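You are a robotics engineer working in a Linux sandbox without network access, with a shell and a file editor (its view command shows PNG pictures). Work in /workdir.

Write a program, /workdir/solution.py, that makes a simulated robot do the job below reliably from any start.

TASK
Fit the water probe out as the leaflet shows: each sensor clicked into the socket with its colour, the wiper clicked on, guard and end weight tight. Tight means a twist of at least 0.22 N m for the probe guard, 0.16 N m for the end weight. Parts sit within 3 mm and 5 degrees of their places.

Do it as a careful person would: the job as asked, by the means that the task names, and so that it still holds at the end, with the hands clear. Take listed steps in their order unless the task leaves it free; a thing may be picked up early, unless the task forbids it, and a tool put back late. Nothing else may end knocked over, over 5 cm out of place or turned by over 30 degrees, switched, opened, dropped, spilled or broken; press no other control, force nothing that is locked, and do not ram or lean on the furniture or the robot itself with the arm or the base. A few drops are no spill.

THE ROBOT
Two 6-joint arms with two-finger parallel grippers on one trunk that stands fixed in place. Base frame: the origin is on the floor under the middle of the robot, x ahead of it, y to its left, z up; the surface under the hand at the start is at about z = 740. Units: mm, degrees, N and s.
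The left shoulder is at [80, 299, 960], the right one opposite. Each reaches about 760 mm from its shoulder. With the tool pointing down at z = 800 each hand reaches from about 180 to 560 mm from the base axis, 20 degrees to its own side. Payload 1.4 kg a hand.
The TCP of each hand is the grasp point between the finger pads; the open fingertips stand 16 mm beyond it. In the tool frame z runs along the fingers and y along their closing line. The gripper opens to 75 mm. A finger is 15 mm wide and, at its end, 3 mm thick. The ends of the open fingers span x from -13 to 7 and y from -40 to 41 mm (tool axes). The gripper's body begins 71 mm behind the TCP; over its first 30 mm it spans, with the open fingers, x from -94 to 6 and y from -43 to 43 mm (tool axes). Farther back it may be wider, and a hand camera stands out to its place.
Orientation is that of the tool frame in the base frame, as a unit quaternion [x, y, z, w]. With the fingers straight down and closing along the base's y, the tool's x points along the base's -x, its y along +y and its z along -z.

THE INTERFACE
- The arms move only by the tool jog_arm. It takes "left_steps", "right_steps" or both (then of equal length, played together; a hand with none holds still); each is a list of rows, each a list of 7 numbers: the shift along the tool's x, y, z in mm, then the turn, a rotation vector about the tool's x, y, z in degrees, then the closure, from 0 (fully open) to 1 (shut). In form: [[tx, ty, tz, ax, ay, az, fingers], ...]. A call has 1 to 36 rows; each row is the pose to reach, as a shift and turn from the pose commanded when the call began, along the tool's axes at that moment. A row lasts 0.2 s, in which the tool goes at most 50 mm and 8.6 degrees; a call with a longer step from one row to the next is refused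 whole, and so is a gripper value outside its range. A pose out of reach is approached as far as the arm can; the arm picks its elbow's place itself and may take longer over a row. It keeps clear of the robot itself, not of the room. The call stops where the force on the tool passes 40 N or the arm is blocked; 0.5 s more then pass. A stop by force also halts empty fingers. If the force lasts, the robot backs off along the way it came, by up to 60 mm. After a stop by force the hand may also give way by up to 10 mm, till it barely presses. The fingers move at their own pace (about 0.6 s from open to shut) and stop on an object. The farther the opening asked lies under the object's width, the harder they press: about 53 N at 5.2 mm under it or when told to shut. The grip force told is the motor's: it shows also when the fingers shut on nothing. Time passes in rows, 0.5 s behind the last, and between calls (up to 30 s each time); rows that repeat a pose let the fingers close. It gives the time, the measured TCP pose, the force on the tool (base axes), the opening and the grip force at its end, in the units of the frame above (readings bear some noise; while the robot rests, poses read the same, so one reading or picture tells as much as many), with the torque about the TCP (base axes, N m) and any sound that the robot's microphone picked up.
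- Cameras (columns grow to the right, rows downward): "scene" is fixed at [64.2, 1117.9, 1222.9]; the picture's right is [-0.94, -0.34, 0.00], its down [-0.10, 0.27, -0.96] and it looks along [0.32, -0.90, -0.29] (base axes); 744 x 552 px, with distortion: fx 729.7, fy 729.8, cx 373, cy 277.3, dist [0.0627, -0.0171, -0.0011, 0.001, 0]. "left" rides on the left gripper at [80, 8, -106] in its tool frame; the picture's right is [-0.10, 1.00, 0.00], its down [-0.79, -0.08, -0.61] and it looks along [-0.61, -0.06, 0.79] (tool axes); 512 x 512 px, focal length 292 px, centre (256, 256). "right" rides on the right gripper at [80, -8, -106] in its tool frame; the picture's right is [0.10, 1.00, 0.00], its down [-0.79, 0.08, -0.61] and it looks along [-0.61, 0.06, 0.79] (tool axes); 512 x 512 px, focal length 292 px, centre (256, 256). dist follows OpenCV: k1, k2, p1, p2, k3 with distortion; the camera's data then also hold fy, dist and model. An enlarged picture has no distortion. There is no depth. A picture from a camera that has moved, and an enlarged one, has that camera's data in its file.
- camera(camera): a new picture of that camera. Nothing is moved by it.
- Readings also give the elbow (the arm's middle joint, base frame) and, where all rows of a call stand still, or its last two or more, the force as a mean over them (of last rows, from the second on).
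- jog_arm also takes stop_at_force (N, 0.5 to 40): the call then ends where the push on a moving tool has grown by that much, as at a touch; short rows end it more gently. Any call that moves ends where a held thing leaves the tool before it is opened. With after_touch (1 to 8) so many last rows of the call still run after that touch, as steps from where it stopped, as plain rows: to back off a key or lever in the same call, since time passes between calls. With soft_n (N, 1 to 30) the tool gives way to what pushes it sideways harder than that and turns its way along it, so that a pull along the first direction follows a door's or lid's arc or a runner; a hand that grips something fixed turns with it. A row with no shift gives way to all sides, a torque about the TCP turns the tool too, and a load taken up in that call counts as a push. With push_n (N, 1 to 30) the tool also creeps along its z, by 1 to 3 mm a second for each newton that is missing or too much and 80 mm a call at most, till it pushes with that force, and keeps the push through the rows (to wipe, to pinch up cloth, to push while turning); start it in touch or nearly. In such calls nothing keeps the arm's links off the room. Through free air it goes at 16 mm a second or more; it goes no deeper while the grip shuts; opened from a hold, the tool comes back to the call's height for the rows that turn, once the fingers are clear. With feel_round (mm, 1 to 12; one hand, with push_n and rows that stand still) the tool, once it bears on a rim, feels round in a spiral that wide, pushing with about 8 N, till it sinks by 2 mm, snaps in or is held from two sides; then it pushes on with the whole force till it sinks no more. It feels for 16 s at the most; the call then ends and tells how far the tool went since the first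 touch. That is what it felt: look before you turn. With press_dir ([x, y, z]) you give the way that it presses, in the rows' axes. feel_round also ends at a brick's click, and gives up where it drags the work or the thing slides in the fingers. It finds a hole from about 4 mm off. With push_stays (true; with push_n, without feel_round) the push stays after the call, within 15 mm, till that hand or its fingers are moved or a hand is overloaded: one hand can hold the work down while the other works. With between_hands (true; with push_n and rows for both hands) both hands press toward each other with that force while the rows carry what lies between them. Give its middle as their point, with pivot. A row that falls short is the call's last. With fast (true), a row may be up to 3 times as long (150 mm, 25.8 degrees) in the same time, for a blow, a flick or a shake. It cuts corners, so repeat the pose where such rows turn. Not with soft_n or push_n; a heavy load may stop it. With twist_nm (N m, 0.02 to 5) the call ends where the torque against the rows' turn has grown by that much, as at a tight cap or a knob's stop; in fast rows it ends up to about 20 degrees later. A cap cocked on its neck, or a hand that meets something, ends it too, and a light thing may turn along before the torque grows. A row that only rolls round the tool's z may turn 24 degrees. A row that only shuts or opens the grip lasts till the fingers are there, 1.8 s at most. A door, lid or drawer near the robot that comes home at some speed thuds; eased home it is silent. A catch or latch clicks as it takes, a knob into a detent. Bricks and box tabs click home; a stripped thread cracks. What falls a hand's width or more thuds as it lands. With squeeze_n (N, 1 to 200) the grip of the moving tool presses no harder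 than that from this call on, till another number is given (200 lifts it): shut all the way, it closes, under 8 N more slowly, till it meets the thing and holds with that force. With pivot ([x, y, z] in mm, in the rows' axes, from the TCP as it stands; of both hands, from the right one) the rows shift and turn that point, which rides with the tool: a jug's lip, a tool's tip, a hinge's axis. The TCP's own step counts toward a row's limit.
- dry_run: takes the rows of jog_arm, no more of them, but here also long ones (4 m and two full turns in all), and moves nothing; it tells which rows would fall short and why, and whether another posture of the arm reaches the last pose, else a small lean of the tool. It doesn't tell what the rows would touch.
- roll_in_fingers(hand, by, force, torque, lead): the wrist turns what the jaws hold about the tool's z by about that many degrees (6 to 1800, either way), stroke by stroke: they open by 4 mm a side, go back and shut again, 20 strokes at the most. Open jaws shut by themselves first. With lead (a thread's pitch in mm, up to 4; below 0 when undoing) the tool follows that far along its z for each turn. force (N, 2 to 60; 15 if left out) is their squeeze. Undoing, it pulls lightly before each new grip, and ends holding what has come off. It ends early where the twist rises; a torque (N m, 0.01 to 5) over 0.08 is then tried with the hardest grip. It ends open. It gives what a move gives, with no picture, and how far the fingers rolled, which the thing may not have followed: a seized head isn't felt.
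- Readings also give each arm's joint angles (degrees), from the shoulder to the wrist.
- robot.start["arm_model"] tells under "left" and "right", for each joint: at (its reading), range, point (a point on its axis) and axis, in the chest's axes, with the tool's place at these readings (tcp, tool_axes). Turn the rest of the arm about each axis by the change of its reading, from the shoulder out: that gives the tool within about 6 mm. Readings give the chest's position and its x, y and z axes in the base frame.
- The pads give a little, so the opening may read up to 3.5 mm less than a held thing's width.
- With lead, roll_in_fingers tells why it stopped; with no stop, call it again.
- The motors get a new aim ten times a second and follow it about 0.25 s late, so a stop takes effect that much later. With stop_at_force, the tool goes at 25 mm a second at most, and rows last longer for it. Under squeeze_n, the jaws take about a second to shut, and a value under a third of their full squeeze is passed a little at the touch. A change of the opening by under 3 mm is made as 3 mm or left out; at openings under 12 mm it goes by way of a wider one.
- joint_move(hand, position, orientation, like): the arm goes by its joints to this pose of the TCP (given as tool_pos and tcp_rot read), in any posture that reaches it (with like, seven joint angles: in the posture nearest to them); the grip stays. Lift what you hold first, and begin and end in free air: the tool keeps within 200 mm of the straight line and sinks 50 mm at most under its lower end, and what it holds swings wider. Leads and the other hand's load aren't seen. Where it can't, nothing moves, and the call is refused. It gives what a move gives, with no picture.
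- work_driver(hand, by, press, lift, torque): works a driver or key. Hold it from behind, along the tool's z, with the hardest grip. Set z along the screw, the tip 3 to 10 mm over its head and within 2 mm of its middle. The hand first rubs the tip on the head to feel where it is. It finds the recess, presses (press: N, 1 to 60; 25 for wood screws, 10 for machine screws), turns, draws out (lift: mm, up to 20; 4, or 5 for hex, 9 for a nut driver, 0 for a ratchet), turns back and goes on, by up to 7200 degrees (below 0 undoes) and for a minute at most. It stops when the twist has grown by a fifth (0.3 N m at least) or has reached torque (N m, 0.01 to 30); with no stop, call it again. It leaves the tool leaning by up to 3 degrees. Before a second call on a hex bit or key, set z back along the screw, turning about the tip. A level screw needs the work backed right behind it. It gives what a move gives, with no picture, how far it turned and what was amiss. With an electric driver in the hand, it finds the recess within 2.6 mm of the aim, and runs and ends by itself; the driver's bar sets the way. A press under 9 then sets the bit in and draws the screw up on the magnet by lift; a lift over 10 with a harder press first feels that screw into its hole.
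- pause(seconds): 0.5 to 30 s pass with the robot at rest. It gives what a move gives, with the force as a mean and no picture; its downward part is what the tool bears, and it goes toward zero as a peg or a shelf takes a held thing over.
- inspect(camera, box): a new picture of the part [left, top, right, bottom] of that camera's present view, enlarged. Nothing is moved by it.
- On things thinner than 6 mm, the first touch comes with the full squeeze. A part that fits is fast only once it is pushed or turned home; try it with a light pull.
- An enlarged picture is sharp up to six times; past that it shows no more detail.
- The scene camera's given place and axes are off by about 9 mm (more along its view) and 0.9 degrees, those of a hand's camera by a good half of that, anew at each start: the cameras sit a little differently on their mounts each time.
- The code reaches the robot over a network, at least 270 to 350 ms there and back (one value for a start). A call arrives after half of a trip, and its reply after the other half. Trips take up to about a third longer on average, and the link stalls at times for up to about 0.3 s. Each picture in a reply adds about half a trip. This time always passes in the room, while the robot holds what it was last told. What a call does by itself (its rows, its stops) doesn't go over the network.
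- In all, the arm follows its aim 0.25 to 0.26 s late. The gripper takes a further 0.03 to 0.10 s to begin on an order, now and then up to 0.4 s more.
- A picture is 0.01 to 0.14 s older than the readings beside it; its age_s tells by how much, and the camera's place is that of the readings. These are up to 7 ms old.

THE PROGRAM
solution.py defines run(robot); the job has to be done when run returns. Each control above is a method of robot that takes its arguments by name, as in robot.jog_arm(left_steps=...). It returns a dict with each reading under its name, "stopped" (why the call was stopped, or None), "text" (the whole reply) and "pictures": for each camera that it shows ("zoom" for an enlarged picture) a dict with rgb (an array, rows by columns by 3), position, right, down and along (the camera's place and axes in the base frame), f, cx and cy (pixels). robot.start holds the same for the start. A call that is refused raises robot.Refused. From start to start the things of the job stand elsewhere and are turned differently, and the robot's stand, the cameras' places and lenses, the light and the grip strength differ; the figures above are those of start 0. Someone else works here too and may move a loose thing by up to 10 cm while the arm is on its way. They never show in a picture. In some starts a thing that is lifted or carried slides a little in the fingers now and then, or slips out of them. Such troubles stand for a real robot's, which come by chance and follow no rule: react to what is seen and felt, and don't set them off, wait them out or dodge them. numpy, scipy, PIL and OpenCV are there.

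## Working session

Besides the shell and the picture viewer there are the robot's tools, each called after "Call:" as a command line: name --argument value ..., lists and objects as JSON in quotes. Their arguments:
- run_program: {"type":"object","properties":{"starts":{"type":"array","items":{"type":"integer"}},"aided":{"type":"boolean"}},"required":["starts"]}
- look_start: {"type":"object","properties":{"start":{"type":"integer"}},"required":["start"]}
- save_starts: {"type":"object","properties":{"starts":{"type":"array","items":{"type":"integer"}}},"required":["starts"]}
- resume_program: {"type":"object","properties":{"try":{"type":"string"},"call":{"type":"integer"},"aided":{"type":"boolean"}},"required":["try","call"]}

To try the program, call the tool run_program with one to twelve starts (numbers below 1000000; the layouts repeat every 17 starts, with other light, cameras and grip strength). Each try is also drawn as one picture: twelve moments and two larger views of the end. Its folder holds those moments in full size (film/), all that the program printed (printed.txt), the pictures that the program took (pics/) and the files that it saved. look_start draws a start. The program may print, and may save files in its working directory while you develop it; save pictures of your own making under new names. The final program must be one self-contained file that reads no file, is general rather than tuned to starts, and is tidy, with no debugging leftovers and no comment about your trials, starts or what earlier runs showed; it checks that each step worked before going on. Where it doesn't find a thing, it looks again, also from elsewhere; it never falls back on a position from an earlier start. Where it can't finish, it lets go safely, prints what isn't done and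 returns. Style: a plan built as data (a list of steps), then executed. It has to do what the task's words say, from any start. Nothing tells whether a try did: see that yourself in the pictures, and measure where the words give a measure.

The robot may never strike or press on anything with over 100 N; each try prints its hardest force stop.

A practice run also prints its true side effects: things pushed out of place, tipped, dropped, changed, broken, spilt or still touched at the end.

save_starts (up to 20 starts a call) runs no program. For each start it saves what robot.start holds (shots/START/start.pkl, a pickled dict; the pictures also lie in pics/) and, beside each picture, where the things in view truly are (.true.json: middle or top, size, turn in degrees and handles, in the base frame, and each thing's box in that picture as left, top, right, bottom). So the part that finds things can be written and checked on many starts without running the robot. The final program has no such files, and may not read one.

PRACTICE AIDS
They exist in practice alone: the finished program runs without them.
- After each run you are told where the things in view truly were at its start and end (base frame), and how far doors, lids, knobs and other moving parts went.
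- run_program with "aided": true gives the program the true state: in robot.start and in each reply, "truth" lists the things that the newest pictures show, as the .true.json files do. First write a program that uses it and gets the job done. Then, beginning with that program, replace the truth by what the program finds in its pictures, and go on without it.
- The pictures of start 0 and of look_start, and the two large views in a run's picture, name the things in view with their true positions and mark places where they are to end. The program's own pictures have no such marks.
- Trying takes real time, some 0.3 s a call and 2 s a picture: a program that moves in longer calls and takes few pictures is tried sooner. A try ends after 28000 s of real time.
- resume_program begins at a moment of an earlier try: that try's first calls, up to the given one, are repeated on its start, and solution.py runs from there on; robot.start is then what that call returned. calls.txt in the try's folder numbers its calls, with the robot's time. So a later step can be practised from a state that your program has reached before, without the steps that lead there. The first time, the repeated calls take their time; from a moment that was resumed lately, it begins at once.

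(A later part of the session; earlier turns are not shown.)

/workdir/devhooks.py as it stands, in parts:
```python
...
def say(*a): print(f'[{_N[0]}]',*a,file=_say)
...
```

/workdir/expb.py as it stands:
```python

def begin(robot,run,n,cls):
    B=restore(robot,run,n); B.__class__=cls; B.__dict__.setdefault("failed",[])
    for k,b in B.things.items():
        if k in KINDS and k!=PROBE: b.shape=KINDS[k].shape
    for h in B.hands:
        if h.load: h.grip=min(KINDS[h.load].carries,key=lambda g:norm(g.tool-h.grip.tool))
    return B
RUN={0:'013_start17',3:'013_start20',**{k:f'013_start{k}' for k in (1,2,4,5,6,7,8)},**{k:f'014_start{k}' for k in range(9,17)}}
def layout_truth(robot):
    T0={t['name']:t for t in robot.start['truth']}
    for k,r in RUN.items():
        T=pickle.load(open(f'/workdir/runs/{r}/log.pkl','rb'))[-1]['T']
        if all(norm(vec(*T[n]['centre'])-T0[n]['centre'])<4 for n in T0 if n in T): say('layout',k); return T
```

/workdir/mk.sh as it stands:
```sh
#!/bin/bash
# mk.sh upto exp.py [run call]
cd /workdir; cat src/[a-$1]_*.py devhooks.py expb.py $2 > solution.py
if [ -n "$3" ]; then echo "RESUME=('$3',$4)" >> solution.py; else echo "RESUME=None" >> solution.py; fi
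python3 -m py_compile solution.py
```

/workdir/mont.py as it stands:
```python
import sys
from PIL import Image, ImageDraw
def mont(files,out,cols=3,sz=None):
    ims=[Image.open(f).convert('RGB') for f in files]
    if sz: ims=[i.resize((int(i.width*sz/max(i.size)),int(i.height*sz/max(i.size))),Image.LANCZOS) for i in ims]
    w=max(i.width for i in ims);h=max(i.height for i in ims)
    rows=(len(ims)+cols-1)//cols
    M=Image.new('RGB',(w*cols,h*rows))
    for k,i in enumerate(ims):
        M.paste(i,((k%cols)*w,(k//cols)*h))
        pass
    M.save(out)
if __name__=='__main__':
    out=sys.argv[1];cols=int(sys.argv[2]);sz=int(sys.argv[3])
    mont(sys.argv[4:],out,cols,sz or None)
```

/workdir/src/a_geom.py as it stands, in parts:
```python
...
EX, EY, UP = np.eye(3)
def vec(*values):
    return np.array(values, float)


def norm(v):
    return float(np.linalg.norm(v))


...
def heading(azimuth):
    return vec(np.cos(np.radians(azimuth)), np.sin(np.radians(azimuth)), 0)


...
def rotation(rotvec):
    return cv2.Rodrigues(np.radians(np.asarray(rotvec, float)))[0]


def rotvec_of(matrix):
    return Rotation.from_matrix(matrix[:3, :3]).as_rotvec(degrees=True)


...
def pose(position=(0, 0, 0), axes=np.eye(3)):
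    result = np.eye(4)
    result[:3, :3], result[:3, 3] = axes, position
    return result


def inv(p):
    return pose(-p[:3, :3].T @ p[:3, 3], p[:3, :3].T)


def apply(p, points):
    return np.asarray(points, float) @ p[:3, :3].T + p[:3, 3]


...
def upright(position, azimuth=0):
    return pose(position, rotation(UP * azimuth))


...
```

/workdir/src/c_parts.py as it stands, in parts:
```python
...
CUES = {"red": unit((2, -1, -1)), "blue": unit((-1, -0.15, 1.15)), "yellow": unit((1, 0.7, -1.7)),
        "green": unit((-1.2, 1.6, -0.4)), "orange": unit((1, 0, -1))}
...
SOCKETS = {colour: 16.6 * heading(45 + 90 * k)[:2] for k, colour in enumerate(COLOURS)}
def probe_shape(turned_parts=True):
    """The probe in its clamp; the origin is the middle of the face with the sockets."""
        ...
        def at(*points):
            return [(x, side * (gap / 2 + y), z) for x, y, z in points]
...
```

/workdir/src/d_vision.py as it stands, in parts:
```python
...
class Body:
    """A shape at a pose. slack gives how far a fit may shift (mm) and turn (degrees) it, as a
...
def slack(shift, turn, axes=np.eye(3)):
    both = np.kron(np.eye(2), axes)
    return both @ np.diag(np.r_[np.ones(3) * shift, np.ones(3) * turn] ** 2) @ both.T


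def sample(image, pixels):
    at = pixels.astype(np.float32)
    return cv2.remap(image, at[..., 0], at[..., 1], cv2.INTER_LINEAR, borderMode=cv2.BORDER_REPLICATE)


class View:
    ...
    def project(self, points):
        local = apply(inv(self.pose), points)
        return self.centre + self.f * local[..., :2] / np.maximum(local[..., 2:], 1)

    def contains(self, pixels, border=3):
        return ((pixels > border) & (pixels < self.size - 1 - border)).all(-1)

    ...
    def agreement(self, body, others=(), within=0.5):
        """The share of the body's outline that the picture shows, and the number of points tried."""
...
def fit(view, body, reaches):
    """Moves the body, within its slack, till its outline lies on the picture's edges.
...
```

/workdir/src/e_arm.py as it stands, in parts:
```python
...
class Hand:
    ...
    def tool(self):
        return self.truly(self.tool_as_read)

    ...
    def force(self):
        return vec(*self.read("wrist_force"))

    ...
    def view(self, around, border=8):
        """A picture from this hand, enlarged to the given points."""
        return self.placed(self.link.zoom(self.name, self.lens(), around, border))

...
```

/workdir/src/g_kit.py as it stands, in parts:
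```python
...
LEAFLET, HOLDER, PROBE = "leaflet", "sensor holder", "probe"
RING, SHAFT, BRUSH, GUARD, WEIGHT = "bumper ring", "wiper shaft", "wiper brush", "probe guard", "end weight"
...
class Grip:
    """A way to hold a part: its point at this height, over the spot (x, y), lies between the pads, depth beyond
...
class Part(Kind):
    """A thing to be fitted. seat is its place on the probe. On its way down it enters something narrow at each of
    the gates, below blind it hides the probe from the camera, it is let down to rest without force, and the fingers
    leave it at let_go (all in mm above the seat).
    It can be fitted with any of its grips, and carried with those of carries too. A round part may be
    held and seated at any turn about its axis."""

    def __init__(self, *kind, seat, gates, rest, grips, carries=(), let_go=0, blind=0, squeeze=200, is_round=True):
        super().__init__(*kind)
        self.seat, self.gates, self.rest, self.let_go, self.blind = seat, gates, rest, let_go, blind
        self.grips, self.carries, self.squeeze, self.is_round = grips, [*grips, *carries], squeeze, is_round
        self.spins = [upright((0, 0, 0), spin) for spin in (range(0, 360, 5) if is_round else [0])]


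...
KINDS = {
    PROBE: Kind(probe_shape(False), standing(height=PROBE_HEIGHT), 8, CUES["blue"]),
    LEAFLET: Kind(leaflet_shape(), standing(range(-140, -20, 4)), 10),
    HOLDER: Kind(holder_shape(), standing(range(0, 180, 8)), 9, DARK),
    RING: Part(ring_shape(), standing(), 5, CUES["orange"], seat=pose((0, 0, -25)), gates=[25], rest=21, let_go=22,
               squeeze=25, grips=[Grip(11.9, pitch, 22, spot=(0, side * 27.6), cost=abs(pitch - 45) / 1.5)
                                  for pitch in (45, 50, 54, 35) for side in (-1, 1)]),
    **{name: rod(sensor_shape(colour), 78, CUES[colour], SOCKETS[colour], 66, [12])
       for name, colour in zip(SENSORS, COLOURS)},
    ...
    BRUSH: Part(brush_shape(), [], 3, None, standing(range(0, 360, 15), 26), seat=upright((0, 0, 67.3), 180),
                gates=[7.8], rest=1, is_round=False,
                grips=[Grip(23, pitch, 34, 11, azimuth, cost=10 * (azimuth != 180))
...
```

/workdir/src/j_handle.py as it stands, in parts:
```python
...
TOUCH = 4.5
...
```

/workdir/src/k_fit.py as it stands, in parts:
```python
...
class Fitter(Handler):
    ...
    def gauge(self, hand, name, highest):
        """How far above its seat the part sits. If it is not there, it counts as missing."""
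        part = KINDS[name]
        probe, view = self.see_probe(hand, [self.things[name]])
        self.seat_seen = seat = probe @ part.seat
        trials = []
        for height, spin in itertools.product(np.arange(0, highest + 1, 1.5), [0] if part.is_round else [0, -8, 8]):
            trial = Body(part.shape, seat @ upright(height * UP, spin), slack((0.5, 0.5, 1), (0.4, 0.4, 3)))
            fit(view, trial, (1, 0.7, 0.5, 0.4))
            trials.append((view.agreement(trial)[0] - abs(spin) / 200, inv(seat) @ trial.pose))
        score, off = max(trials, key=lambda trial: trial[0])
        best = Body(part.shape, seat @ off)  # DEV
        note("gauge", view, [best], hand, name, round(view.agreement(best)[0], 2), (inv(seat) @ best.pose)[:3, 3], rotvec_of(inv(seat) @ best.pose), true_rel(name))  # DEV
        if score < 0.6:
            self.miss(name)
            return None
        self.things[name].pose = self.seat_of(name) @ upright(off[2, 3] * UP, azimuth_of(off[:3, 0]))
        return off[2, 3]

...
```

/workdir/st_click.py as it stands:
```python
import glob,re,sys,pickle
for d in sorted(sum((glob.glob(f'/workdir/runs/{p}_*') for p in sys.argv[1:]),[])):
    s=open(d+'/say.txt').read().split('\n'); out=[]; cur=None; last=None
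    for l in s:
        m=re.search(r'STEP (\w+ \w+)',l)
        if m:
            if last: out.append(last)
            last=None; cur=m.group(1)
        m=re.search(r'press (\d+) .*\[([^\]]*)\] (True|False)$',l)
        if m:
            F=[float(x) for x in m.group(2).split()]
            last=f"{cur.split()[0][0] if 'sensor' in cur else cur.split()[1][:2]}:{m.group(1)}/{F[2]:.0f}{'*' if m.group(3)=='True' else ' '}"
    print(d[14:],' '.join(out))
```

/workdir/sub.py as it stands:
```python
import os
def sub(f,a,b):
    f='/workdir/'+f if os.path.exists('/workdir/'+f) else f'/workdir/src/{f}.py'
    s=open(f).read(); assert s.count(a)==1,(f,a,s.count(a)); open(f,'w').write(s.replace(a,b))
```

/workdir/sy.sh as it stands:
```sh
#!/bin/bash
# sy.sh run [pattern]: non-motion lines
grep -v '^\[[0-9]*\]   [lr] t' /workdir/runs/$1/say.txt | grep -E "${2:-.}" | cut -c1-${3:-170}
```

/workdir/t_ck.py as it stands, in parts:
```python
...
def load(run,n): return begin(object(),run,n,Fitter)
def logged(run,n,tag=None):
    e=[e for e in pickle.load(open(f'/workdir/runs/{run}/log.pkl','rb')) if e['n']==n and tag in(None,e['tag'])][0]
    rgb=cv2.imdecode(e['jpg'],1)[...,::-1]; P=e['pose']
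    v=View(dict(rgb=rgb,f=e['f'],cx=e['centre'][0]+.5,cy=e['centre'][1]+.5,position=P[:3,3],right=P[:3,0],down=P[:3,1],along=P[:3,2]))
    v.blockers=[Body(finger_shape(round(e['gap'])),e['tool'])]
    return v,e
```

```bash
cd /workdir && python3 - <<'EOF'
import pickle,sys,collections
C=pickle.load(open('runs/064_start65/calls.pkl','rb'))
keys=collections.Counter(k for c in C for k in c['reply'])
print({k:v for k,v in keys.items() if not k.startswith(('left','right'))})
for c in C:
    if c['n'] in (122,173,218): print(c['n'],c['reply']['text'][800:].replace('\n',' | '),'\n')
for c in C:
    T={t['name']:t for t in c['reply'].get('truth',[])}
    if c['n'] in (105,109,113,117,121,124,127,131,252,256,268,271,274,930,929) and T: print(c['n'],[(n[:6],t['centre'],t['foot_top_z'],t['tilt']) for n,t in T.items() if 'blue' in n or 'green' in n])
print(C[130]['reply']['truth'][:3])
EOF
ls runs | grep -E "start(14|31|48)$" | tr '\n' ' '; python3 st_click.py 0[345]? 2>/dev/null | grep -E "start(14|31|48) " | tail
```

```text
{'stopped': 930, 'text': 930, 't': 499, 'chest position': 499, 'chest axes': 499, 'truth': 930, '1.81 times; it has an f, cx and cy of its own': 1, '1.80 times; it has an f, cx and cy of its own': 4, '2.00 times; it has an f, cx and cy of its own': 16, '5.17 times; it has an f, cx and cy of its own': 1, '2.10 times; it has an f, cx and cy of its own': 9, '2.80 times; it has an f, cx and cy of its own': 3, '2.77 times; it has an f, cx and cy of its own': 2, '4.23 times; it has an f, cx and cy of its own': 1, '2.84 times; it has an f, cx and cy of its own': 1, '5.95 times; it has an f, cx and cy of its own': 6, '3.61 times; it has an f, cx and cy of its own': 2, '1.46 times; it has an f, cx and cy of its own': 1, '1.63 times; it has an f, cx and cy of its own':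 1, '2.60 times; it has an f, cx and cy of its own': 1, '6.02 times; it has an f, cx and cy of its own': 3, '1.59 times; it has an f, cx and cy of its own': 1, '3.26 times; it has an f, cx and cy of its own': 1, '3.46 times; it has an f, cx and cy of its own': 2, '3.03 times; it has an f, cx and cy of its own': 3, '2.98 times; it has an f, cx and cy of its own': 5, '2.72 times; it has an f, cx and cy of its own': 2, '3.05 times; it has an f, cx and cy of its own': 1, '2.89 times; it has an f, cx and cy of its own': 1, '1.93 times; it has an f, cx and cy of its own': 12, '3.48 times; it has an f, cx and cy of its own': 4, '3.39 times; it has an f, cx and cy of its own': 3, 'stops so far': 441, 'stopped in row 6 (left hand)': 8, '3.37 times; it has an f, cx and cy of its own': 2, '2.19 times; it has an f, cx and cy of its own': 11, '2.91 times; it has an f, cx and cy of its own': 1, '1.87 times; it has an f, cx and cy of its own': 5, '2.07 times; it has an f, cx and cy of its own': 14, '2.09 times; it has an f, cx and cy of its own': 9, '2.11 times; it has an f, cx and cy of its own': 12, '2.12 times; it has an f, cx and cy of its own': 14, 'stopped in row 5 (left hand)': 4, '1.86 times; it has an f, cx and cy of its own': 12, '2.06 times; it has an f, cx and cy of its own': 10, '2.22 times; it has an f, cx and cy of its own': 12, '3.07 times; it has an f, cx and cy of its own': 1, '2.88 times; it has an f, cx and cy of its own': 1, '1.91 times; it has an f, cx and cy of its own': 4, '2.05 times; it has an f, cx and cy of its own': 5, '2.08 times; it has an f, cx and cy of its own': 8, '1.88 times; it has an f, cx and cy of its own': 12, '2.03 times; it has an f, cx and cy of its own': 7, '2.96 times; it has an f, cx and cy of its own': 1, '1.92 times; it has an f, cx and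 cy of its own': 2, '1.90 times; it has an f, cx and cy of its own': 3, '2.30 times; it has an f, cx and cy of its own': 13, '2.32 times; it has an f, cx and cy of its own': 3, '2.31 times; it has an f, cx and cy of its own': 5, '2.34 times; it has an f, cx and cy of its own': 1, '2.33 times; it has an f, cx and cy of its own': 1, '2.26 times; it has an f, cx and cy of its own': 14, 'stopped in row 7 (left hand)': 7, '2.27 times; it has an f, cx and cy of its own': 15, '2.28 times; it has an f, cx and cy of its own': 7, 'stopped in row 4 (left hand)': 6, '2.25 times; it has an f, cx and cy of its own': 10, '2.29 times; it has an f, cx and cy of its own': 3, '2.23 times; it has an f, cx and cy of its own': 10, '2.18 times; it has an f, cx and cy of its own': 12, '2.20 times; it has an f, cx and cy of its own': 9, '2.21 times; it has an f, cx and cy of its own': 10, '2.24 times; it has an f, cx and cy of its own': 9, 'stopped in row 2 (left hand)': 3, '2.16 times; it has an f, cx and cy of its own': 10, 'stopped in row 3 (left hand)': 8, '2.17 times; it has an f, cx and cy of its own': 8, '2.15 times; it has an f, cx and cy of its own': 6, '1.89 times; it has an f, cx and cy of its own': 2, '2.13 times; it has an f, cx and cy of its own': 11, '2.14 times; it has an f, cx and cy of its own': 5, '1.84 times; it has an f, cx and cy of its own': 3, '1.85 times; it has an f, cx and cy of its own': 3, '1.82 times; it has an f, cx and cy of its own': 5, '2.04 times; it has an f, cx and cy of its own': 11, '1.83 times; it has an f, cx and cy of its own': 1, '2.01 times; it has an f, cx and cy of its own': 2, '1.98 times; it has an f, cx and cy of its own': 3, '2.02 times; it has an f, cx and cy of its own': 5, '1.99 times; it has an f, cx and cy of its own': 1}
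122  far: 1, the hardest at 43 N | stopped in row 6 (left hand): the force on the tool passed its limit at 43 N (the readings are from after the stop); the commanded pose is now the measured one 

173 ar: 2, the hardest at 43 N | stopped in row 5 (left hand): the force on the tool passed its limit at 42 N (the readings are from after the stop); the commanded pose is now the measured one 

218 so far: 3, the hardest at 43 N | stopped in row 5 (left hand): the force on the tool passed its limit at 40 N (the readings are from after the stop); the commanded pose is now the measured one 

105 [('green ', [327.0, 582.0, 783.0], [744.0, 822.0], 0), ('blue a', [441.0, 368.0, 880.0], [841.0, 919.0], 1)]
109 [('green ', [327.0, 582.0, 783.0], [744.0, 822.0], 0), ('blue a', [441.0, 368.0, 877.0], [838.0, 916.0], 0)]
113 [('green ', [327.0, 582.0, 783.0], [744.0, 822.0], 0), ('blue a', [441.0, 368.0, 877.0], [838.0, 916.0], 0)]
117 [('green ', [327.0, 582.0, 783.0], [744.0, 822.0], 0), ('blue a', [441.0, 368.0, 877.0], [838.0, 916.0], 0)]
121 [('green ', [327.0, 582.0, 783.0], [744.0, 822.0], 0), ('blue a', [443.0, 368.0, 877.0], [838.0, 917.0], 3)]
124 [('green ', [327.0, 582.0, 783.0], [744.0, 822.0], 0), ('blue a', [443.0, 368.0, 877.0], [838.0, 917.0], 3)]
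127 [('green ', [327.0, 582.0, 783.0], [744.0, 822.0], 0), ('blue a', [443.0, 368.0, 878.0], [838.0, 917.0], 3)]
131 [('green ', [327.0, 582.0, 783.0], [744.0, 822.0], 0), ('blue a', [441.0, 368.0, 877.0], [838.0, 916.0], 0)]
252 [('green ', [408.0, 368.0, 878.0], [839.0, 917.0], 0), ('blue a', [441.0, 368.0, 877.0], [838.0, 916.0], 0)]
256 [('green ', [408.0, 368.0, 877.0], [838.0, 916.0], 0), ('blue a', [441.0, 368.0, 877.0], [838.0, 916.0], 0)]
268 [('green ', [409.0, 368.0, 877.0], [838.0, 916.0], 3), ('blue a', [441.0, 368.0, 877.0], [838.0, 916.0], 0)]
271 [('green ', [409.0, 368.0, 877.0], [838.0, 916.0], 3), ('blue a', [441.0, 368.0, 877.0], [838.0, 916.0], 0)]
274 [('green ', [409.0, 368.0, 879.0], [840.0, 919.0], 3), ('blue a', [441.0, 368.0, 877.0], [838.0, 916.0], 0)]
929 [('green ', [408.0, 368.0, 877.0], [838.0, 916.0], 0), ('blue a', [441.0, 368.0, 877.0], [838.0, 916.0], 0)]
930 [('green ', [408.0, 368.0, 877.0], [838.0, 916.0], 0), ('blue a', [441.0, 368.0, 877.0], [838.0, 916.0], 0)]
[{'name': 'bumper ring', 'centre': [425.0, 367.0, 830.0], 'size': [60.0, 60.0, 11.0], 'yaw': -75.0, 'tilt': 0, 'foot_top_z': [825.0, 836.0]}, {'name': 'green oxygen sensor', 'centre': [327.0, 582.0, 783.0], 'size': [12.0, 12.0, 78.0], 'yaw': -45.0, 'tilt': 0, 'foot_top_z': [744.0, 822.0]}, {'name': 'blue acidity sensor', 'centre': [441.0, 368.0, 877.0], 'size': [12.0, 12.0, 78.0], 'yaw': -73.0, 'tilt': 0, 'foot_top_z': [838.0, 916.0]}]
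009_start14 010_start14 011_start14 014_start14 049_start31 050_start31 051_start31 060_start48 061_start48 062_start48 049_start31 g:16/18* y:12/15* r:8/16* b:8/11* sh:20/19* br:16/15*
050_start31 
051_start31 g:12/18* y:12/14* b:8/13* sh:20/18* br:20/17*
```

```bash
cd /workdir && ./sy.sh 064_start65 'find probe|\] probe 0|offsets' 170 | head -12; ./sy.sh 062_start48 'find probe|\] probe 0|offsets' 170 | head -4; ls runs/064_start65/dbg | head -8; f=($(ls runs/064_start65/dbg/*.jpg | head -6)); python3 mont.py tmp/m.png 3 420 ${f[@]}
```

```text
[9] find probe 0.98 [434.19 366.26 849.51]
[11] probe 0.5 [434.04 369.67 852.66]
[13] probe 0.74 [431.66 366.75 851.97]
[13] offsets [-0.    0.17 -0.05 -1.45  0.56 -3.62 -0.    0.  ] [430.95 367.31 850.  ] -43.95192409258086
[15] probe 0.66 [431.49 366.44 850.57]
[15] offsets [-0.   -0.   -0.02 -1.19  0.04 -3.19 -0.   -0.  ] [430.14 365.16 850.  ] -44.429591356431914
[18] probe 0.81 [414.47 374.15 847.98]
[18] offsets [-0.04  0.24  0.17 -1.38 -1.37  1.    0.86 -4.45] [429.26 369.91 850.  ] -44.372195850195325
[12] find probe 0.98 [423.37 364.45 843.51]
[14] probe 0.84 [434.33 369.23 853.1 ]
[14] offsets [ 0.   -0.11 -0.01 -1.49  0.51 -3.23  0.   -0.  ] [431.16 368.91 850.  ] 136.0145955590606
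[16] probe 0.98 [432.02 367.4  850.96]
0009_find.jpg
0011_probe.jpg
0013_probe.jpg
0015_probe.jpg
0018_probe.jpg
0023_confirm_holder.jpg
0024_confirm_holder.jpg
0025_confirm_ring.jpg
```

View /workdir/tmp/m.png

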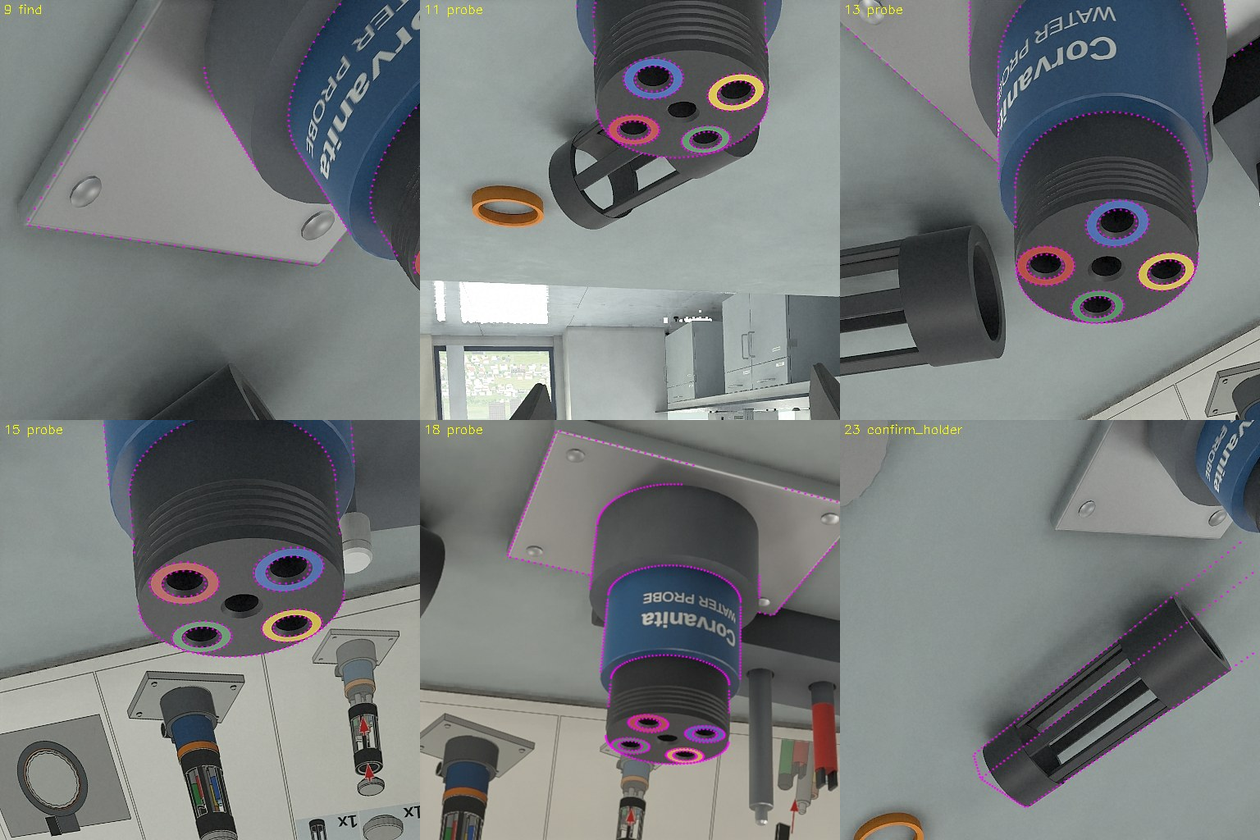

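```bash
cd /workdir && for d in runs/05[0-9]_* runs/06[0-4]_*; do [ -f $d/say.txt ] && echo "${d#runs/} $(grep 'gauge bumper' $d/say.txt | sed -E "s/.*ring ([0-9.]+) \[([^]]*)\] \[([^]]*)\] .*, ([0-9]+), [-0-9]+, ([0-9]+)\)/\1:T\4,\5/" | tr '\n' ' ')"; done | awk 'NF>2'; echo; for d in runs/05[0-9]_* runs/06[0-4]_*; do [ -f $d/say.txt ] && grep -c 'gauge bumper' $d/say.txt; done | sort | uniq -c; sed -n '/engagement/,/STEP [a-z]* sensor/p' runs/064_start57/say.txt | grep -v reach | cut -c1-170 | head -90
```

```text
056_start34 0.15:T740,0 0.98:T825,0 
058_start37 0.56:T825,6 1.0:T825,0 
064_start57 0.56:T825,7 0.61:T825,7 0.63:T825,7 0.61:T825,7 0.65:T825,7 1.0:T825,0 

     12 0
     42 1
      2 2
      1 6
[67] engagement 2.380422287278023
[68]   l t125.5 [561.53 -13.36 891.37] n7 err [ 0.42 -2.1   0.63] [-0.09 -0.26  0.2 ] F[-9.6, 6.3, -1.0] T[-0.05, -0.1, -0.04] gap 3.9/23.5  
[69] probe bumper ring 0.93 [-0.07  0.53  0.07] [-0.14  0.11 -0.03]
[69] load bumper ring 0.73 [ 0.19  0.19 -0.35] [0.06 0.08 0.09]
[69] rel [-4.  -1.7 48.6  0.9  1.4] ('T', 560, -42, 873, 13, 1)
[70]   l t128.0 [559.15  -9.51 871.52] n5 err [-1.11  0.17 -0.44] [0.32 0.01 0.03] F[0.9, -0.8, 0.8] T[0.0, 0.04, 0.06] gap 3.9/23.2  
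[71] probe bumper ring 0.68 [-0.32  0.15  0.33] [-0.03  0.06  0.  ]
[71] load bumper ring 0.83 [ 0.65  0.56 -0.89] [0.13 0.04 0.16]
[71] rel [ 1.7  1.4 28.4 -0.2 -0.1] ('T', 558, -38, 853, 13, 1)
[72]   l t130.2 [561.16 -10.61 872.41] n3 err [0.61 0.55 0.34] [0.22 0.15 0.14] F[-2.8, 1.8, 0.7] T[0.02, 0.01, 0.02] gap 3.9/23.1  
[73] probe bumper ring 0.73 [-0.33  0.19  0.58] [-0.04  0.14 -0.01]
[73] load bumper ring 0.86 [ 0.28  0.27 -0.47] [-0.02  0.07  0.16]
[73] rel [ 1.1 -0.4 29.2 -0.4 -0. ] ('T', 560, -39, 854, 13, 1)
[74]   l t132.1 [560.49 -11.24 869.74] n2 err [-0.3   0.34 -2.35] [-0.02  0.01 -0.02] F[-7.3, 4.5, -1.0] T[0.01, -0.01, 0.0] gap 3.9/23.6  
[75] probe bumper ring 0.63 [-0.25  0.03  0.35] [-0.08  0.05 -0.  ]
[75] load bumper ring 0.83 [ 0.07  0.02 -0.01] [ 0.02 -0.13  0.01]
[75] rel [ 0.6  0.4 26.9  0.1  0. ] ('T', 559, -39, 852, 13, 1)
[76]   l t134.0 [561.02 -11.27 867.96] n2 err [0.36 0.2  2.22] [-0.18 -0.21 -0.04] F[2.8, -2.0, 1.1] T[0.06, 0.0, -0.04] gap 3.9/23.5  
[77]   l t135.0 [561.23 -12.54 866.16] n1 err [ 0.61 -0.85  3.75] [-0.14 -0.22 -0.15] F[-0.9, 0.2, 0.8] T[0.05, 0.02, -0.02] gap 3.9/23.4  
[77] lowered 25 0 23.3 [-0.9  0.2  0.8] ('T', 560, -40, 848, 13, 0)
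[78] probe bumper ring 0.62 [-0.73 -0.38  0.39] [-0.23 -0.    0.01]
[78] load bumper ring 0.99 [-0.01 -0.04  0.06] [-0.01  0.03 -0.02]
[78] rel [-0.4 -0.8 23.2  0.   0.1] ('T', 560, -40, 848, 13, 0)
[79]   l t139.5 [561.25 -10.77 865.31] n15 err [ 7.84 -3.84  9.98] [-1.68 -2.13  0.03] F[-4.8, 3.4, 0.9] T[-0.05, -0.07, 0.04] gap 3.9/23.6  
[80]   l t140.7 [562.1  -11.2  866.73] n2 err [ 0.85 -0.43  2.92] [-0.06 -0.3  -0.14] F[4.7, -2.4, 1.0] T[0.05, 0.12, -0.07] gap 3.9/23.2  
[81]   l t141.9 [561.99 -11.01 865.02] n2 err [0.34 0.43 2.29] [-0.11  0.04 -0.04] F[2.2, -0.9, 6.6] T[0.13, 0.07, 0.02] gap 3.9/22.5  
[82]   l t142.9 [561.34 -11.8  865.19] n1 err [ 0.09 -0.05  2.75] [-0.11 -0.12 -0.16] F[0.8, -0.5, 5.5] T[0.15, 0.17, -0.02] gap 3.9/23.5  
[82] lowered 25 2 22.4 [ 0.8 -0.5  5.5] ('T', 560, -40, 848, 12, 0)
[83] probe bumper ring 0.61 [-0.31  0.45 -0.52] [-0.22  0.06  0.  ]
[83] load bumper ring 0.99 [ 0.12  0.07 -0.07] [-0.05  0.08  0.08]
[83] rel [-0.4 -0.4 23.2  0.2  0.3] ('T', 560, -40, 848, 12, 0)
[84]   l t145.0 [562.43 -11.02 865.27] n2 err [1.18 0.73 2.83] [-0.04 -0.25 -0.11] F[-5.2, 2.7, 3.0] T[0.0, -0.04, 0.02] gap 13.8/0.1 {'squeeze_n': 200} 
[85]   l t146.4 [556.38  -7.36 890.26] n3 err [-0.33 -0.32 -5.01] [0.36 0.42 0.09] F[1.8, -0.6, -2.3] T[-0.04, -0.09, 0.03] gap 13.8/0.0  
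[86] probe None 0.9 [-0.46 -0.97  1.48] [-0.15 -0.04 -0.03]
[86] gauge bumper ring 0.56 [-0.17 -0.13  2.92] [ 0.2   0.11 -0.04] ('T', 560, -40, 825, 10, 7)
[87]   l t148.7 [544.67 -35.68 891.44] n2 err [ 0.08 -2.3   3.76] [-0.56 -0.37 -0.12] F[7.2, -5.4, 1.2] T[-0.02, 0.06, -0.05] gap 53.7/0.0  
[88] probe None 0.91 [ 0.81 -1.13  2.25] [-0.12 -0.3   0.1 ]
[89]   l t150.5 [544.07 -32.25 882.33] n1 err [-1.27  2.25 -3.55] [-0.2   0.51 -0.07] F[-7.4, 4.2, -2.4] T[-0.03, 0.0, 0.04] gap 53.7/0.1  
[90]   l t152.3 [544.77 -34.85 886.86] n5 err [-0.56 -0.35  0.98] [0.35 0.12 0.37] F[3.4, -2.1, 1.1] T[0.02, 0.04, 0.01] gap 53.7/0.0  
[91]   l t154.1 [545.57 -34.01 885.87] n4 err [ 0.24  0.5  -0.01] [ 0.24 -0.13 -0.03] F[10.9, -8.4, 0.4] T[0.01, 0.04, -0.02] gap 53.7/0.2  
[92]   l t155.3 [546.06 -33.91 882.73] n2 err [0.58 0.3  0.85] [-0.05 -0.14 -0.02] F[-2.5, 2.3, 1.5] T[0.01, 0.01, 0.01] gap 53.7/0.0  
[93]   l t156.3 [545.84 -34.   882.17] n1 err [-0.22 -0.08  0.94] [0.05 0.14 0.02] F[-4.0, 2.3, -1.0] T[0.01, 0.02, 0.03] gap 53.7/0.1  
[94]   l t157.4 [545.65 -34.78 888.1 ] n1 err [ 0.32 -0.28 -1.79] [-0.34 -0.37 -0.07] F[10.6, -7.3, 0.6] T[0.05, 0.07, 0.01] gap 53.7/0.1  
[95] probe None 0.9 [1.43 0.31 2.14] [-0.28 -0.11  0.13]
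[95] gauge bumper ring 0.61 [-0.15 -0.3   2.24] [ 0.22  0.14 -0.08] ('T', 560, -40, 825, 10, 7)
[95] TROUBLE the bumper ring is stuck on the neck ('T', 560, -40, 825, 10, 7)
[95] CHECKPOINT 95 bumper ring
[95] STEP bumper ring 42 157.4
[96]   l t159.6 [544.95 -33.44 888.2 ] n1 err [ 0.37 -0.06  0.52] [-0.07 -0.15  0.1 ] F[4.4, -3.3, 0.2] T[0.03, 0.02, -0.01] gap 53.7/0.1  
[97] probe None 0.92 [1.34 0.79 1.46] [-0.12 -0.05  0.19]
[98]   l t161.2 [544.49 -32.23 883.95] n1 err [-1.41  0.36 -1.18] [ 0.09  0.05 -0.06] F[5.1, -4.8, 0.8] T[0.06, 0.05, 0.04] gap 53.7/0.1  
[99]   l t163.0 [547.59 -32.49 886.9 ] n5 err [1.69 0.1  1.77] [ 0.02 -0.04  0.06] F[-11.1, 8.4, -2.3] T[-0.02, -0.03, 0.04] gap 53.7/0.1  
[100]   l t164.6 [545.54 -31.54 883.39] n4 err [-0.36  1.05 -1.73] [0.21 0.17 0.1 ] F[-6.9, 5.1, -1.3] T[0.0, -0.03, 0.04] gap 53.7/0.1  
[101]   l t165.8 [544.97 -32.71 880.34] n2 err [-0.71 -0.75  0.95] [-0.11 -0.12 -0.16] F[3.8, -1.6, 0.0] T[0.01, 0.04, -0.02] gap 53.7/0.2  
[102]   l t167.0 [545.98 -33.31 878.6 ] n2 err [-0.08 -1.41  3.2 ] [-0.16 -0.26 -0.18] F[-1.0, 1.4, 1.0] T[0.01, 0.06, 0.0] gap 53.7/0.0  
[103]   l t168.2 [545.93 -32.89 872.91] n2 err [-0.09 -1.28  1.51] [-0.15 -0.22 -0.15] F[5.5, -3.8, 0.7] T[0.01, 0.06, 0.01] gap 53.7/0.0  
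[104]   l t169.2 [546.05 -33.68 872.9 ] n1 err [ 0.12 -0.79  1.48] [-0.01 -0.04 -0.03] F[-4.6, 3.6, 0.0] T[0.0, 0.01, 0.01] gap 53.7/0.1  
[105]   l t170.4 [545.64 -33.64 887.8 ] n2 err [-0.25 -1.05 -1.32] [ 0.08 -0.1  -0.19] F[-3.5, 2.6, -2.4] T[-0.02, -0.06, 0.0] gap 53.7/0.1  
[106] probe None 0.91 [ 0.03 -0.9   1.48] [-0.12 -0.07 -0.07]
[106] gauge bumper ring 0.63 [0.36 0.04 1.76] [ 0.04  0.11 -0.01] ('T', 560, -40, 825, 10, 7)
[106] TROUBLE the bumper ring is stuck on the neck ('T', 560, -40, 825, 10, 7)
[106] CHECKPOINT 106 bumper ring
[106] STEP bumper ring 43 170.4
[107]   l t172.5 [545.58 -32.09 887.44] n1 err [ 0.99  1.29 -0.25] [-0.25  0.18  0.17] F[-6.6, 3.1, -2.0] T[0.04, -0.12, 0.01] gap 53.7/0.1  
[108] probe None 0.91 [1.4  0.88 1.25] [-0.09 -0.07  0.21]
[109]   l t174.2 [544.71 -33.26 886.63] n1 err [-1.25 -0.75  1.71] [-0.23  0.27 -0.18] F[3.3, -1.3, 1.1] T[0.02, 0.03, 0.01] gap 53.7/0.1  
[110]   l t175.8 [545.91 -32.37 884.77] n4 err [-0.05  0.15 -0.15] [-0.02 -0.17 -0.1 ] F[-9.4, 6.8, -1.5] T[0.05, 0.09, -0.02] gap 53.7/0.0  
[111]   l t177.0 [546.39 -31.88 882.14] n2 err [0.46 0.55 1.37] [-0.04 -0.1   0.01] F[0.6, -0.2, 1.4] T[-0.03, 0.04, 0.0] gap 53.7/0.0  
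[112]   l t178.2 [545.6  -33.04 877.92] n2 err [-0.16 -0.36  1.15] [-0.12 -0.11 -0.16] F[3.2, -1.2, 2.6] T[0.03, 0.09, -0.07] gap 53.7/0.0  
[113]   l t179.2 [545.6  -33.04 878.02] n1 err [-0.   0.   1.6] [-0.  0.  0.] F[0.9, -0.5, 1.5] T[-0.03, 0.03, -0.02] gap 53.7/0.0  
[114]   l t180.3 [545.96 -33.57 888.55] n1 err [-0.   -1.06 -0.36] [-0.09 -0.15 -0.23] F[-8.3, 6.3, -0.4] T[0.04, -0.09, -0.02] gap 53.7/0.1  
[115] probe None 0.91 [-0.11 -0.78  0.29] [-0.2  0.1 -0. ]
[115] gauge bumper ring 0.61 [0.39 0.04 1.68] [-0.06  0.07  0.02] ('T', 560, -40, 825, 10, 7)
[115] TROUBLE the bumper ring is stuck on the neck ('T', 560, -40, 825, 10, 7)
[115] CHECKPOINT 115 bumper ring
[115] STEP bumper ring 44 180.3
[116]   l t182.3 [544.06 -31.62 885.13] n1 err [-0.53  1.76 -2.56] [0.17 0.16 0.03] F[7.6, -6.1, 0.6] T[0.02, 0.06, -0.01] gap 53.7/0.0  
[117] probe None 0.92 [ 0.52 -0.44  1.91] [-0.18 -0.14  0.13]
[118]   l t184.0 [545.66 -33.92 887.69] n1 err [ 0.59 -0.12  2.13] [ 0.14 -0.1   0.26] F[-9.8, 6.9, -1.5] T[-0.06, -0.07, 0.03] gap 53.7/0.1  
[119]   l t185.8 [545.59 -34.24 886.2 ] n5 err [ 0.52 -0.43  0.64] [-0.04 -0.31  0.22] F[-5.7, 5.0, -0.6] T[-0.04, -0.06, 0.02] gap 53.7/0.1  
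[120]   l t187.6 [545.55 -33.95 884.85] n5 err [ 0.48 -0.14 -0.71] [ 0.05 -0.13 -0.39] F[-10.8, 8.8, -2.0] T[-0.04, -0.09, -0.07] gap 53.7/0.1  
[121]   l t188.8 [544.7  -33.61 881.43] n2 err [-0.66  0.28  0.57] [0.08 0.24 0.01] F[-0.2, -0.3, 1.2] T[0.03, 0.01, -0.03] gap 53.7/0.1  
[122]   l t190.0 [544.75 -33.58 876.26] n2 err [-0.76  0.38 -0.6 ] [0.11 0.35 0.  ] F[3.6, -2.3, 0.0] T[-0.03, 0.06, 0.01] gap 53.7/0.1  
[123]   l t191.0 [543.81 -33.28 873.7 ] n1 err [-0.95  0.31 -1.06] [-0.14  0.31 -0.04] F[6.2, -4.7, 0.2] T[0.07, 0.02, -0.06] gap 53.7/0.0  
[124]   l t192.2 [544.76 -33.85 888.28] n2 err [-0.31 -0.04 -1.28] [-0.12  0.1   0.06] F[-1.8, 2.1, -2.2] T[-0.02, -0.02, -0.02] gap 53.7/0.0  
[125] probe None 0.91 [-0.09 -1.03  1.4 ] [-0.15 -0.1   0.03]
[125] gauge bumper ring 0.65 [0.35 0.02 1.75] [ 0.06  0.11 -0.02] ('T', 560, -40, 825, 10, 7)
[125] TROUBLE the bumper ring is stuck on the neck ('T', 560, -40, 825, 10, 7)
[125] CHECKPOINT 125 bumper ring
[125] STEP bumper ring 45 192.2
```

```bash
cd /workdir && cat > fix1.py <<'EOF'
from sub import sub
sub('j_handle','''            if hand.tool[2, 3] > hand.aim[2, 3] + TOUCH or norm(hand.force - before) > 15:''','''            if hand.tool[2, 3] > hand.aim[2, 3] + TOUCH or hand.force[2] > before[2] + 15:''')
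sub('h_look','''class Bench:
''','''def shows_sockets(view, at):
    """Whether the picture shows all sockets of a probe at this pose, each in its own colour."""
    rings = view.project(apply(at, [[vec(*spot, 0) + 6.3 * heading(azimuth) for azimuth in range(0, 360, 30)]
                                    for spot in SOCKETS.values()]))
    tones = np.median(sample(view.tone, rings), axis=1)
    tints = tones / tones.mean(1, keepdims=True)
    likeness = (tints - tints.mean(0)) @ np.array([CUES[colour] for colour in SOCKETS]).T
    return view.contains(rings).all() and all(likeness.argmax(1) == range(4)) and likeness.max(1).min() > 0.05


class Bench:
''')
sub('h_look','''                if score > 0.7:
                    self.things[PROBE]''','''                if score > 0.7 and shows_sockets(view, body.pose):
                    self.things[PROBE]''')
sub('h_look','''say("find probe", round(score, 2), body.pose[:3, 3])''','''say("find probe", round(score, 2), body.pose[:3, 3], shows_sockets(view, body.pose))''')
EOF
python3 fix1.py; cat t_ck.py | head -30; grep -n "def note" -A4 expb.py | cut -c1-400
```

```text
"""load a checkpoint offline: B=load('056_start37',384)"""
import glob,sys,os
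os.makedirs('/tmp/ckw',exist_ok=True); os.chdir('/tmp/ckw')
src=''.join(open(f).read() for f in sorted(glob.glob('/workdir/src/[a-l]_*.py')))+open('/workdir/devhooks.py').read()+open('/workdir/expb.py').read()
exec(compile(src,'all','exec'),globals())
def load(run,n): return begin(object(),run,n,Fitter)
def logged(run,n,tag=None):
    e=[e for e in pickle.load(open(f'/workdir/runs/{run}/log.pkl','rb')) if e['n']==n and tag in(None,e['tag'])][0]
    rgb=cv2.imdecode(e['jpg'],1)[...,::-1]; P=e['pose']
    v=View(dict(rgb=rgb,f=e['f'],cx=e['centre'][0]+.5,cy=e['centre'][1]+.5,position=P[:3,3],right=P[:3,0],down=P[:3,1],along=P[:3,2]))
    v.blockers=[Body(finger_shape(round(e['gap'])),e['tool'])]
    return v,e
```

```bash
cd /workdir && cat > t_sock.py <<'EOF'
from t_ck import *
res=[]
for d in sorted(glob.glob('/workdir/runs/0[56]*')):
    if not os.path.exists(d+'/log.pkl'): continue
    L=[e for e in pickle.load(open(d+'/log.pkl','rb')) if e['tag']=='probe' and e['name'] is None and e.get('fitted')==[]]
    if not L: continue
    v,e=logged(os.path.basename(d),L[0]['n'],'probe'); at=e['poses'][0]
    ok=[bool(shows_sockets(v,at@upright((0,0,0),t))) for t in (0,90,180,270)]
    rings = v.project(apply(at, [[vec(*spot, 0) + 6.3 * heading(azimuth) for azimuth in range(0, 360, 30)] for spot in SOCKETS.values()]))
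    tones = np.median(sample(v.tone, rings), axis=1); tints = tones / tones.mean(1, keepdims=True)
    lk = (tints - tints.mean(0)) @ np.array([CUES[colour] for colour in SOCKETS]).T
    s=np.sort(lk,1); res.append(np.r_[s[:,-1],s[:,-1]-s[:,-2]])
    if ok!=[True,False,False,False]: print(d,ok,lk.round(2))
res=np.array(res); print(len(res)); print(res.min(0),res.mean(0))
EOF
python3 t_sock.py
```

```text
/workdir/runs/060_start44 [False, False, False, False] [[ 0.56 -0.48  0.13 -0.53]
 [-0.32  0.41 -0.3   0.23]
 [ 0.1  -0.11  0.06 -0.09]
 [-0.35  0.18  0.1   0.38]]
/workdir/runs/061_start34 [False, False, False, False] [[ 0.32 -0.24  0.03 -0.31]
 [-0.42  0.52 -0.36  0.31]
 [ 0.05 -0.23  0.31  0.05]
 [ 0.06 -0.05  0.02 -0.05]]
/workdir/runs/061_start43 [False, False, False, False] [[ 0.33 -0.25  0.03 -0.32]
 [-0.42  0.51 -0.36  0.31]
 [ 0.06 -0.22  0.29  0.03]
 [ 0.03 -0.04  0.03 -0.02]]
/workdir/runs/061_start48 [False, False, False, False] [[ 0.56 -0.48  0.14 -0.52]
 [-0.35  0.44 -0.32  0.25]
 [ 0.12 -0.14  0.08 -0.1 ]
 [-0.33  0.18  0.09  0.36]]
/workdir/runs/064_start65 [False, False, True, False] [[ 0.11 -0.21  0.22 -0.04]
 [-0.26  0.16  0.04  0.27]
 [ 0.41 -0.31  0.03 -0.41]
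 [-0.26  0.36 -0.29  0.17]]
50
[0.22 0.19 0.1  0.03 0.11 0.11 0.04 0.  ] [0.35 0.31 0.21 0.25 0.33 0.16 0.12 0.09]
```

```bash
cd /workdir && cat > fix2.py <<'EOF'
from sub import sub
sub('h_look','''    """Whether the picture shows all sockets of a probe at this pose, each in its own colour."""
''','''    """Whether the picture shows all sockets of a probe at this pose, and their colours suit no other turn of it."""
''')
sub('h_look','''    likeness = (tints - tints.mean(0)) @ np.array([CUES[colour] for colour in SOCKETS]).T
    return view.contains(rings).all() and all(likeness.argmax(1) == range(4)) and likeness.max(1).min() > 0.05
''','''    cues = np.array([CUES[colour] for colour in SOCKETS])
    this, *others = (((tints - tints.mean(0)) * np.roll(cues, turns, axis=0)).sum() for turns in range(4))
    return view.contains(rings).all() and this > max(others) + 0.2
''')
sub('g_kit','''    It can be fitted with any of its grips, and carried with those of carries too. A round part may be
    held and seated at any turn about its axis."""

    def __init__(self, *kind, seat, gates, rest, grips, carries=(), let_go=0, blind=0, squeeze=200, is_round=True):
''','''    It can be fitted with any of its grips, and carried with those of carries too. A round part may be
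    held and seated at any turn about its axis. skews are the turns in which it may come to sit askew."""

    def __init__(self, *kind, seat, gates, rest, grips, carries=(), let_go=0, blind=0, squeeze=200, is_round=True,
                 skews=()):
''')
sub('g_kit','''        self.spins = [upright(''','''        self.skews = [vec(0, 0, 0), *skews]
        self.spins = [upright(''')
sub('g_kit','''               squeeze=25, grips=[Grip(11.9, pitch, 22, spot=(0, side * 27.6), cost=abs(pitch - 45) / 1.5)
                                  for pitch in (45, 50, 54, 35) for side in (-1, 1)]),
''','''               squeeze=25, skews=[6.5 * heading(azimuth) for azimuth in range(0, 360, 45)],
               grips=[Grip(11.9, pitch, 22, spot=(0, side * 27.6), cost=abs(pitch - 45) / 1.5)
                      for pitch in (45, 50, 54, 35) for side in (-1, 1)]),
''')
sub('g_kit','''gates=[7.8], rest=1, is_round=False,''','''gates=[7.8], rest=1, is_round=False, skews=[-8 * UP, 8 * UP],''')
sub('k_fit','''        for height, spin in itertools.product(np.arange(0, highest + 1, 1.5), [0] if part.is_round else [0, -8, 8]):
            trial = Body(part.shape, seat @ upright(height * UP, spin), slack((0.5, 0.5, 1), (0.4, 0.4, 3)))
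            fit(view, trial, (1, 0.7, 0.5, 0.4))
            trials.append((view.agreement(trial)[0] - abs(spin) / 200, inv(seat) @ trial.pose))
''','''        for height, skew in itertools.product(np.arange(0, highest + 1, 1.5), part.skews):
            tilt = 0.4 + norm(skew[:2]) / 4
            trial = Body(part.shape, seat @ pose(height * UP, rotation(skew)), slack((0.5, 0.5, 1), (tilt, tilt, 3)))
            fit(view, trial, (1, 0.7, 0.5, 0.4))
            trials.append((view.agreement(trial)[0] - norm(skew) / 200, inv(seat) @ trial.pose))
''')
EOF
python3 fix2.py && python3 t_sock.py | grep -c workdir; cat > t_ringg.py <<'EOF'
from t_ck import *
import time
part=KINDS[RING]
for d in sorted(glob.glob('/workdir/runs/05[68]*')+glob.glob('/workdir/runs/06[24]*')):
    if not os.path.exists(d+'/log.pkl'): continue
    LL=pickle.load(open(d+'/log.pkl','rb'))
    for e in [e for e in LL if e['tag']=='gauge' and e['name']==RING]:
        v,p=logged(os.path.basename(d),e['n'],'probe'); probe=p['poses'][0]; seat=probe@part.seat
        v.blockers.append(Body(probe_shape(),probe)); trials=[]; t0=time.time()
        for height, skew in itertools.product(np.arange(0, 25, 1.5), part.skews):
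            tilt = 0.4 + norm(skew[:2]) / 4
            trial = Body(part.shape, seat @ pose(height * UP, rotation(skew)), slack((0.5, 0.5, 1), (tilt, tilt, 3)))
            fit(v, trial, (1, 0.7, 0.5, 0.4))
            trials.append((v.agreement(trial)[0] - norm(skew) / 200, inv(seat) @ trial.pose))
        s,off=max(trials,key=lambda t:t[0]); T=e['T'].get('bumper ring',{})
        if T.get('tilt') or off[2,3]>0.6 or s<0.9: print(d[14:],e['n'],round(s,2),off[:3,3],rotvec_of(off),T.get('centre'),T.get('tilt'),round(time.time()-t0,1))
EOF
python3 t_ringg.py
```

```text
3
056_start34 65 0.14 [ 0.1   0.21 22.51] [-0.03  0.    0.  ] [606.0, 207.0, 745.0] 0 1.1
058_start37 82 0.94 [ 0.52 -0.28  3.46] [-0.42 -6.61 -0.09] [510.0, -40.0, 834.0] 6 1.1
064_start57 86 0.94 [-0.61 -0.2   3.38] [-2.    6.95 -0.66] [560.0, -40.0, 834.0] 7 1.1
064_start57 95 0.97 [-0.37  0.05  3.41] [-0.44  6.16  0.89] [560.0, -40.0, 834.0] 7 1.2
064_start57 106 0.97 [-0.4   0.03  3.26] [-0.18  6.03  0.82] [560.0, -40.0, 834.0] 7 1.2
064_start57 115 0.97 [-0.33  0.07  3.21] [-0.37  5.76  0.87] [560.0, -40.0, 834.0] 7 1.2
064_start57 125 0.97 [-0.22  0.12  3.15] [-0.08  5.54  0.78] [560.0, -40.0, 834.0] 7 1.2
```

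```bash
cd /workdir && ./mk.sh l exp0.py
```

```text
(no output)
```

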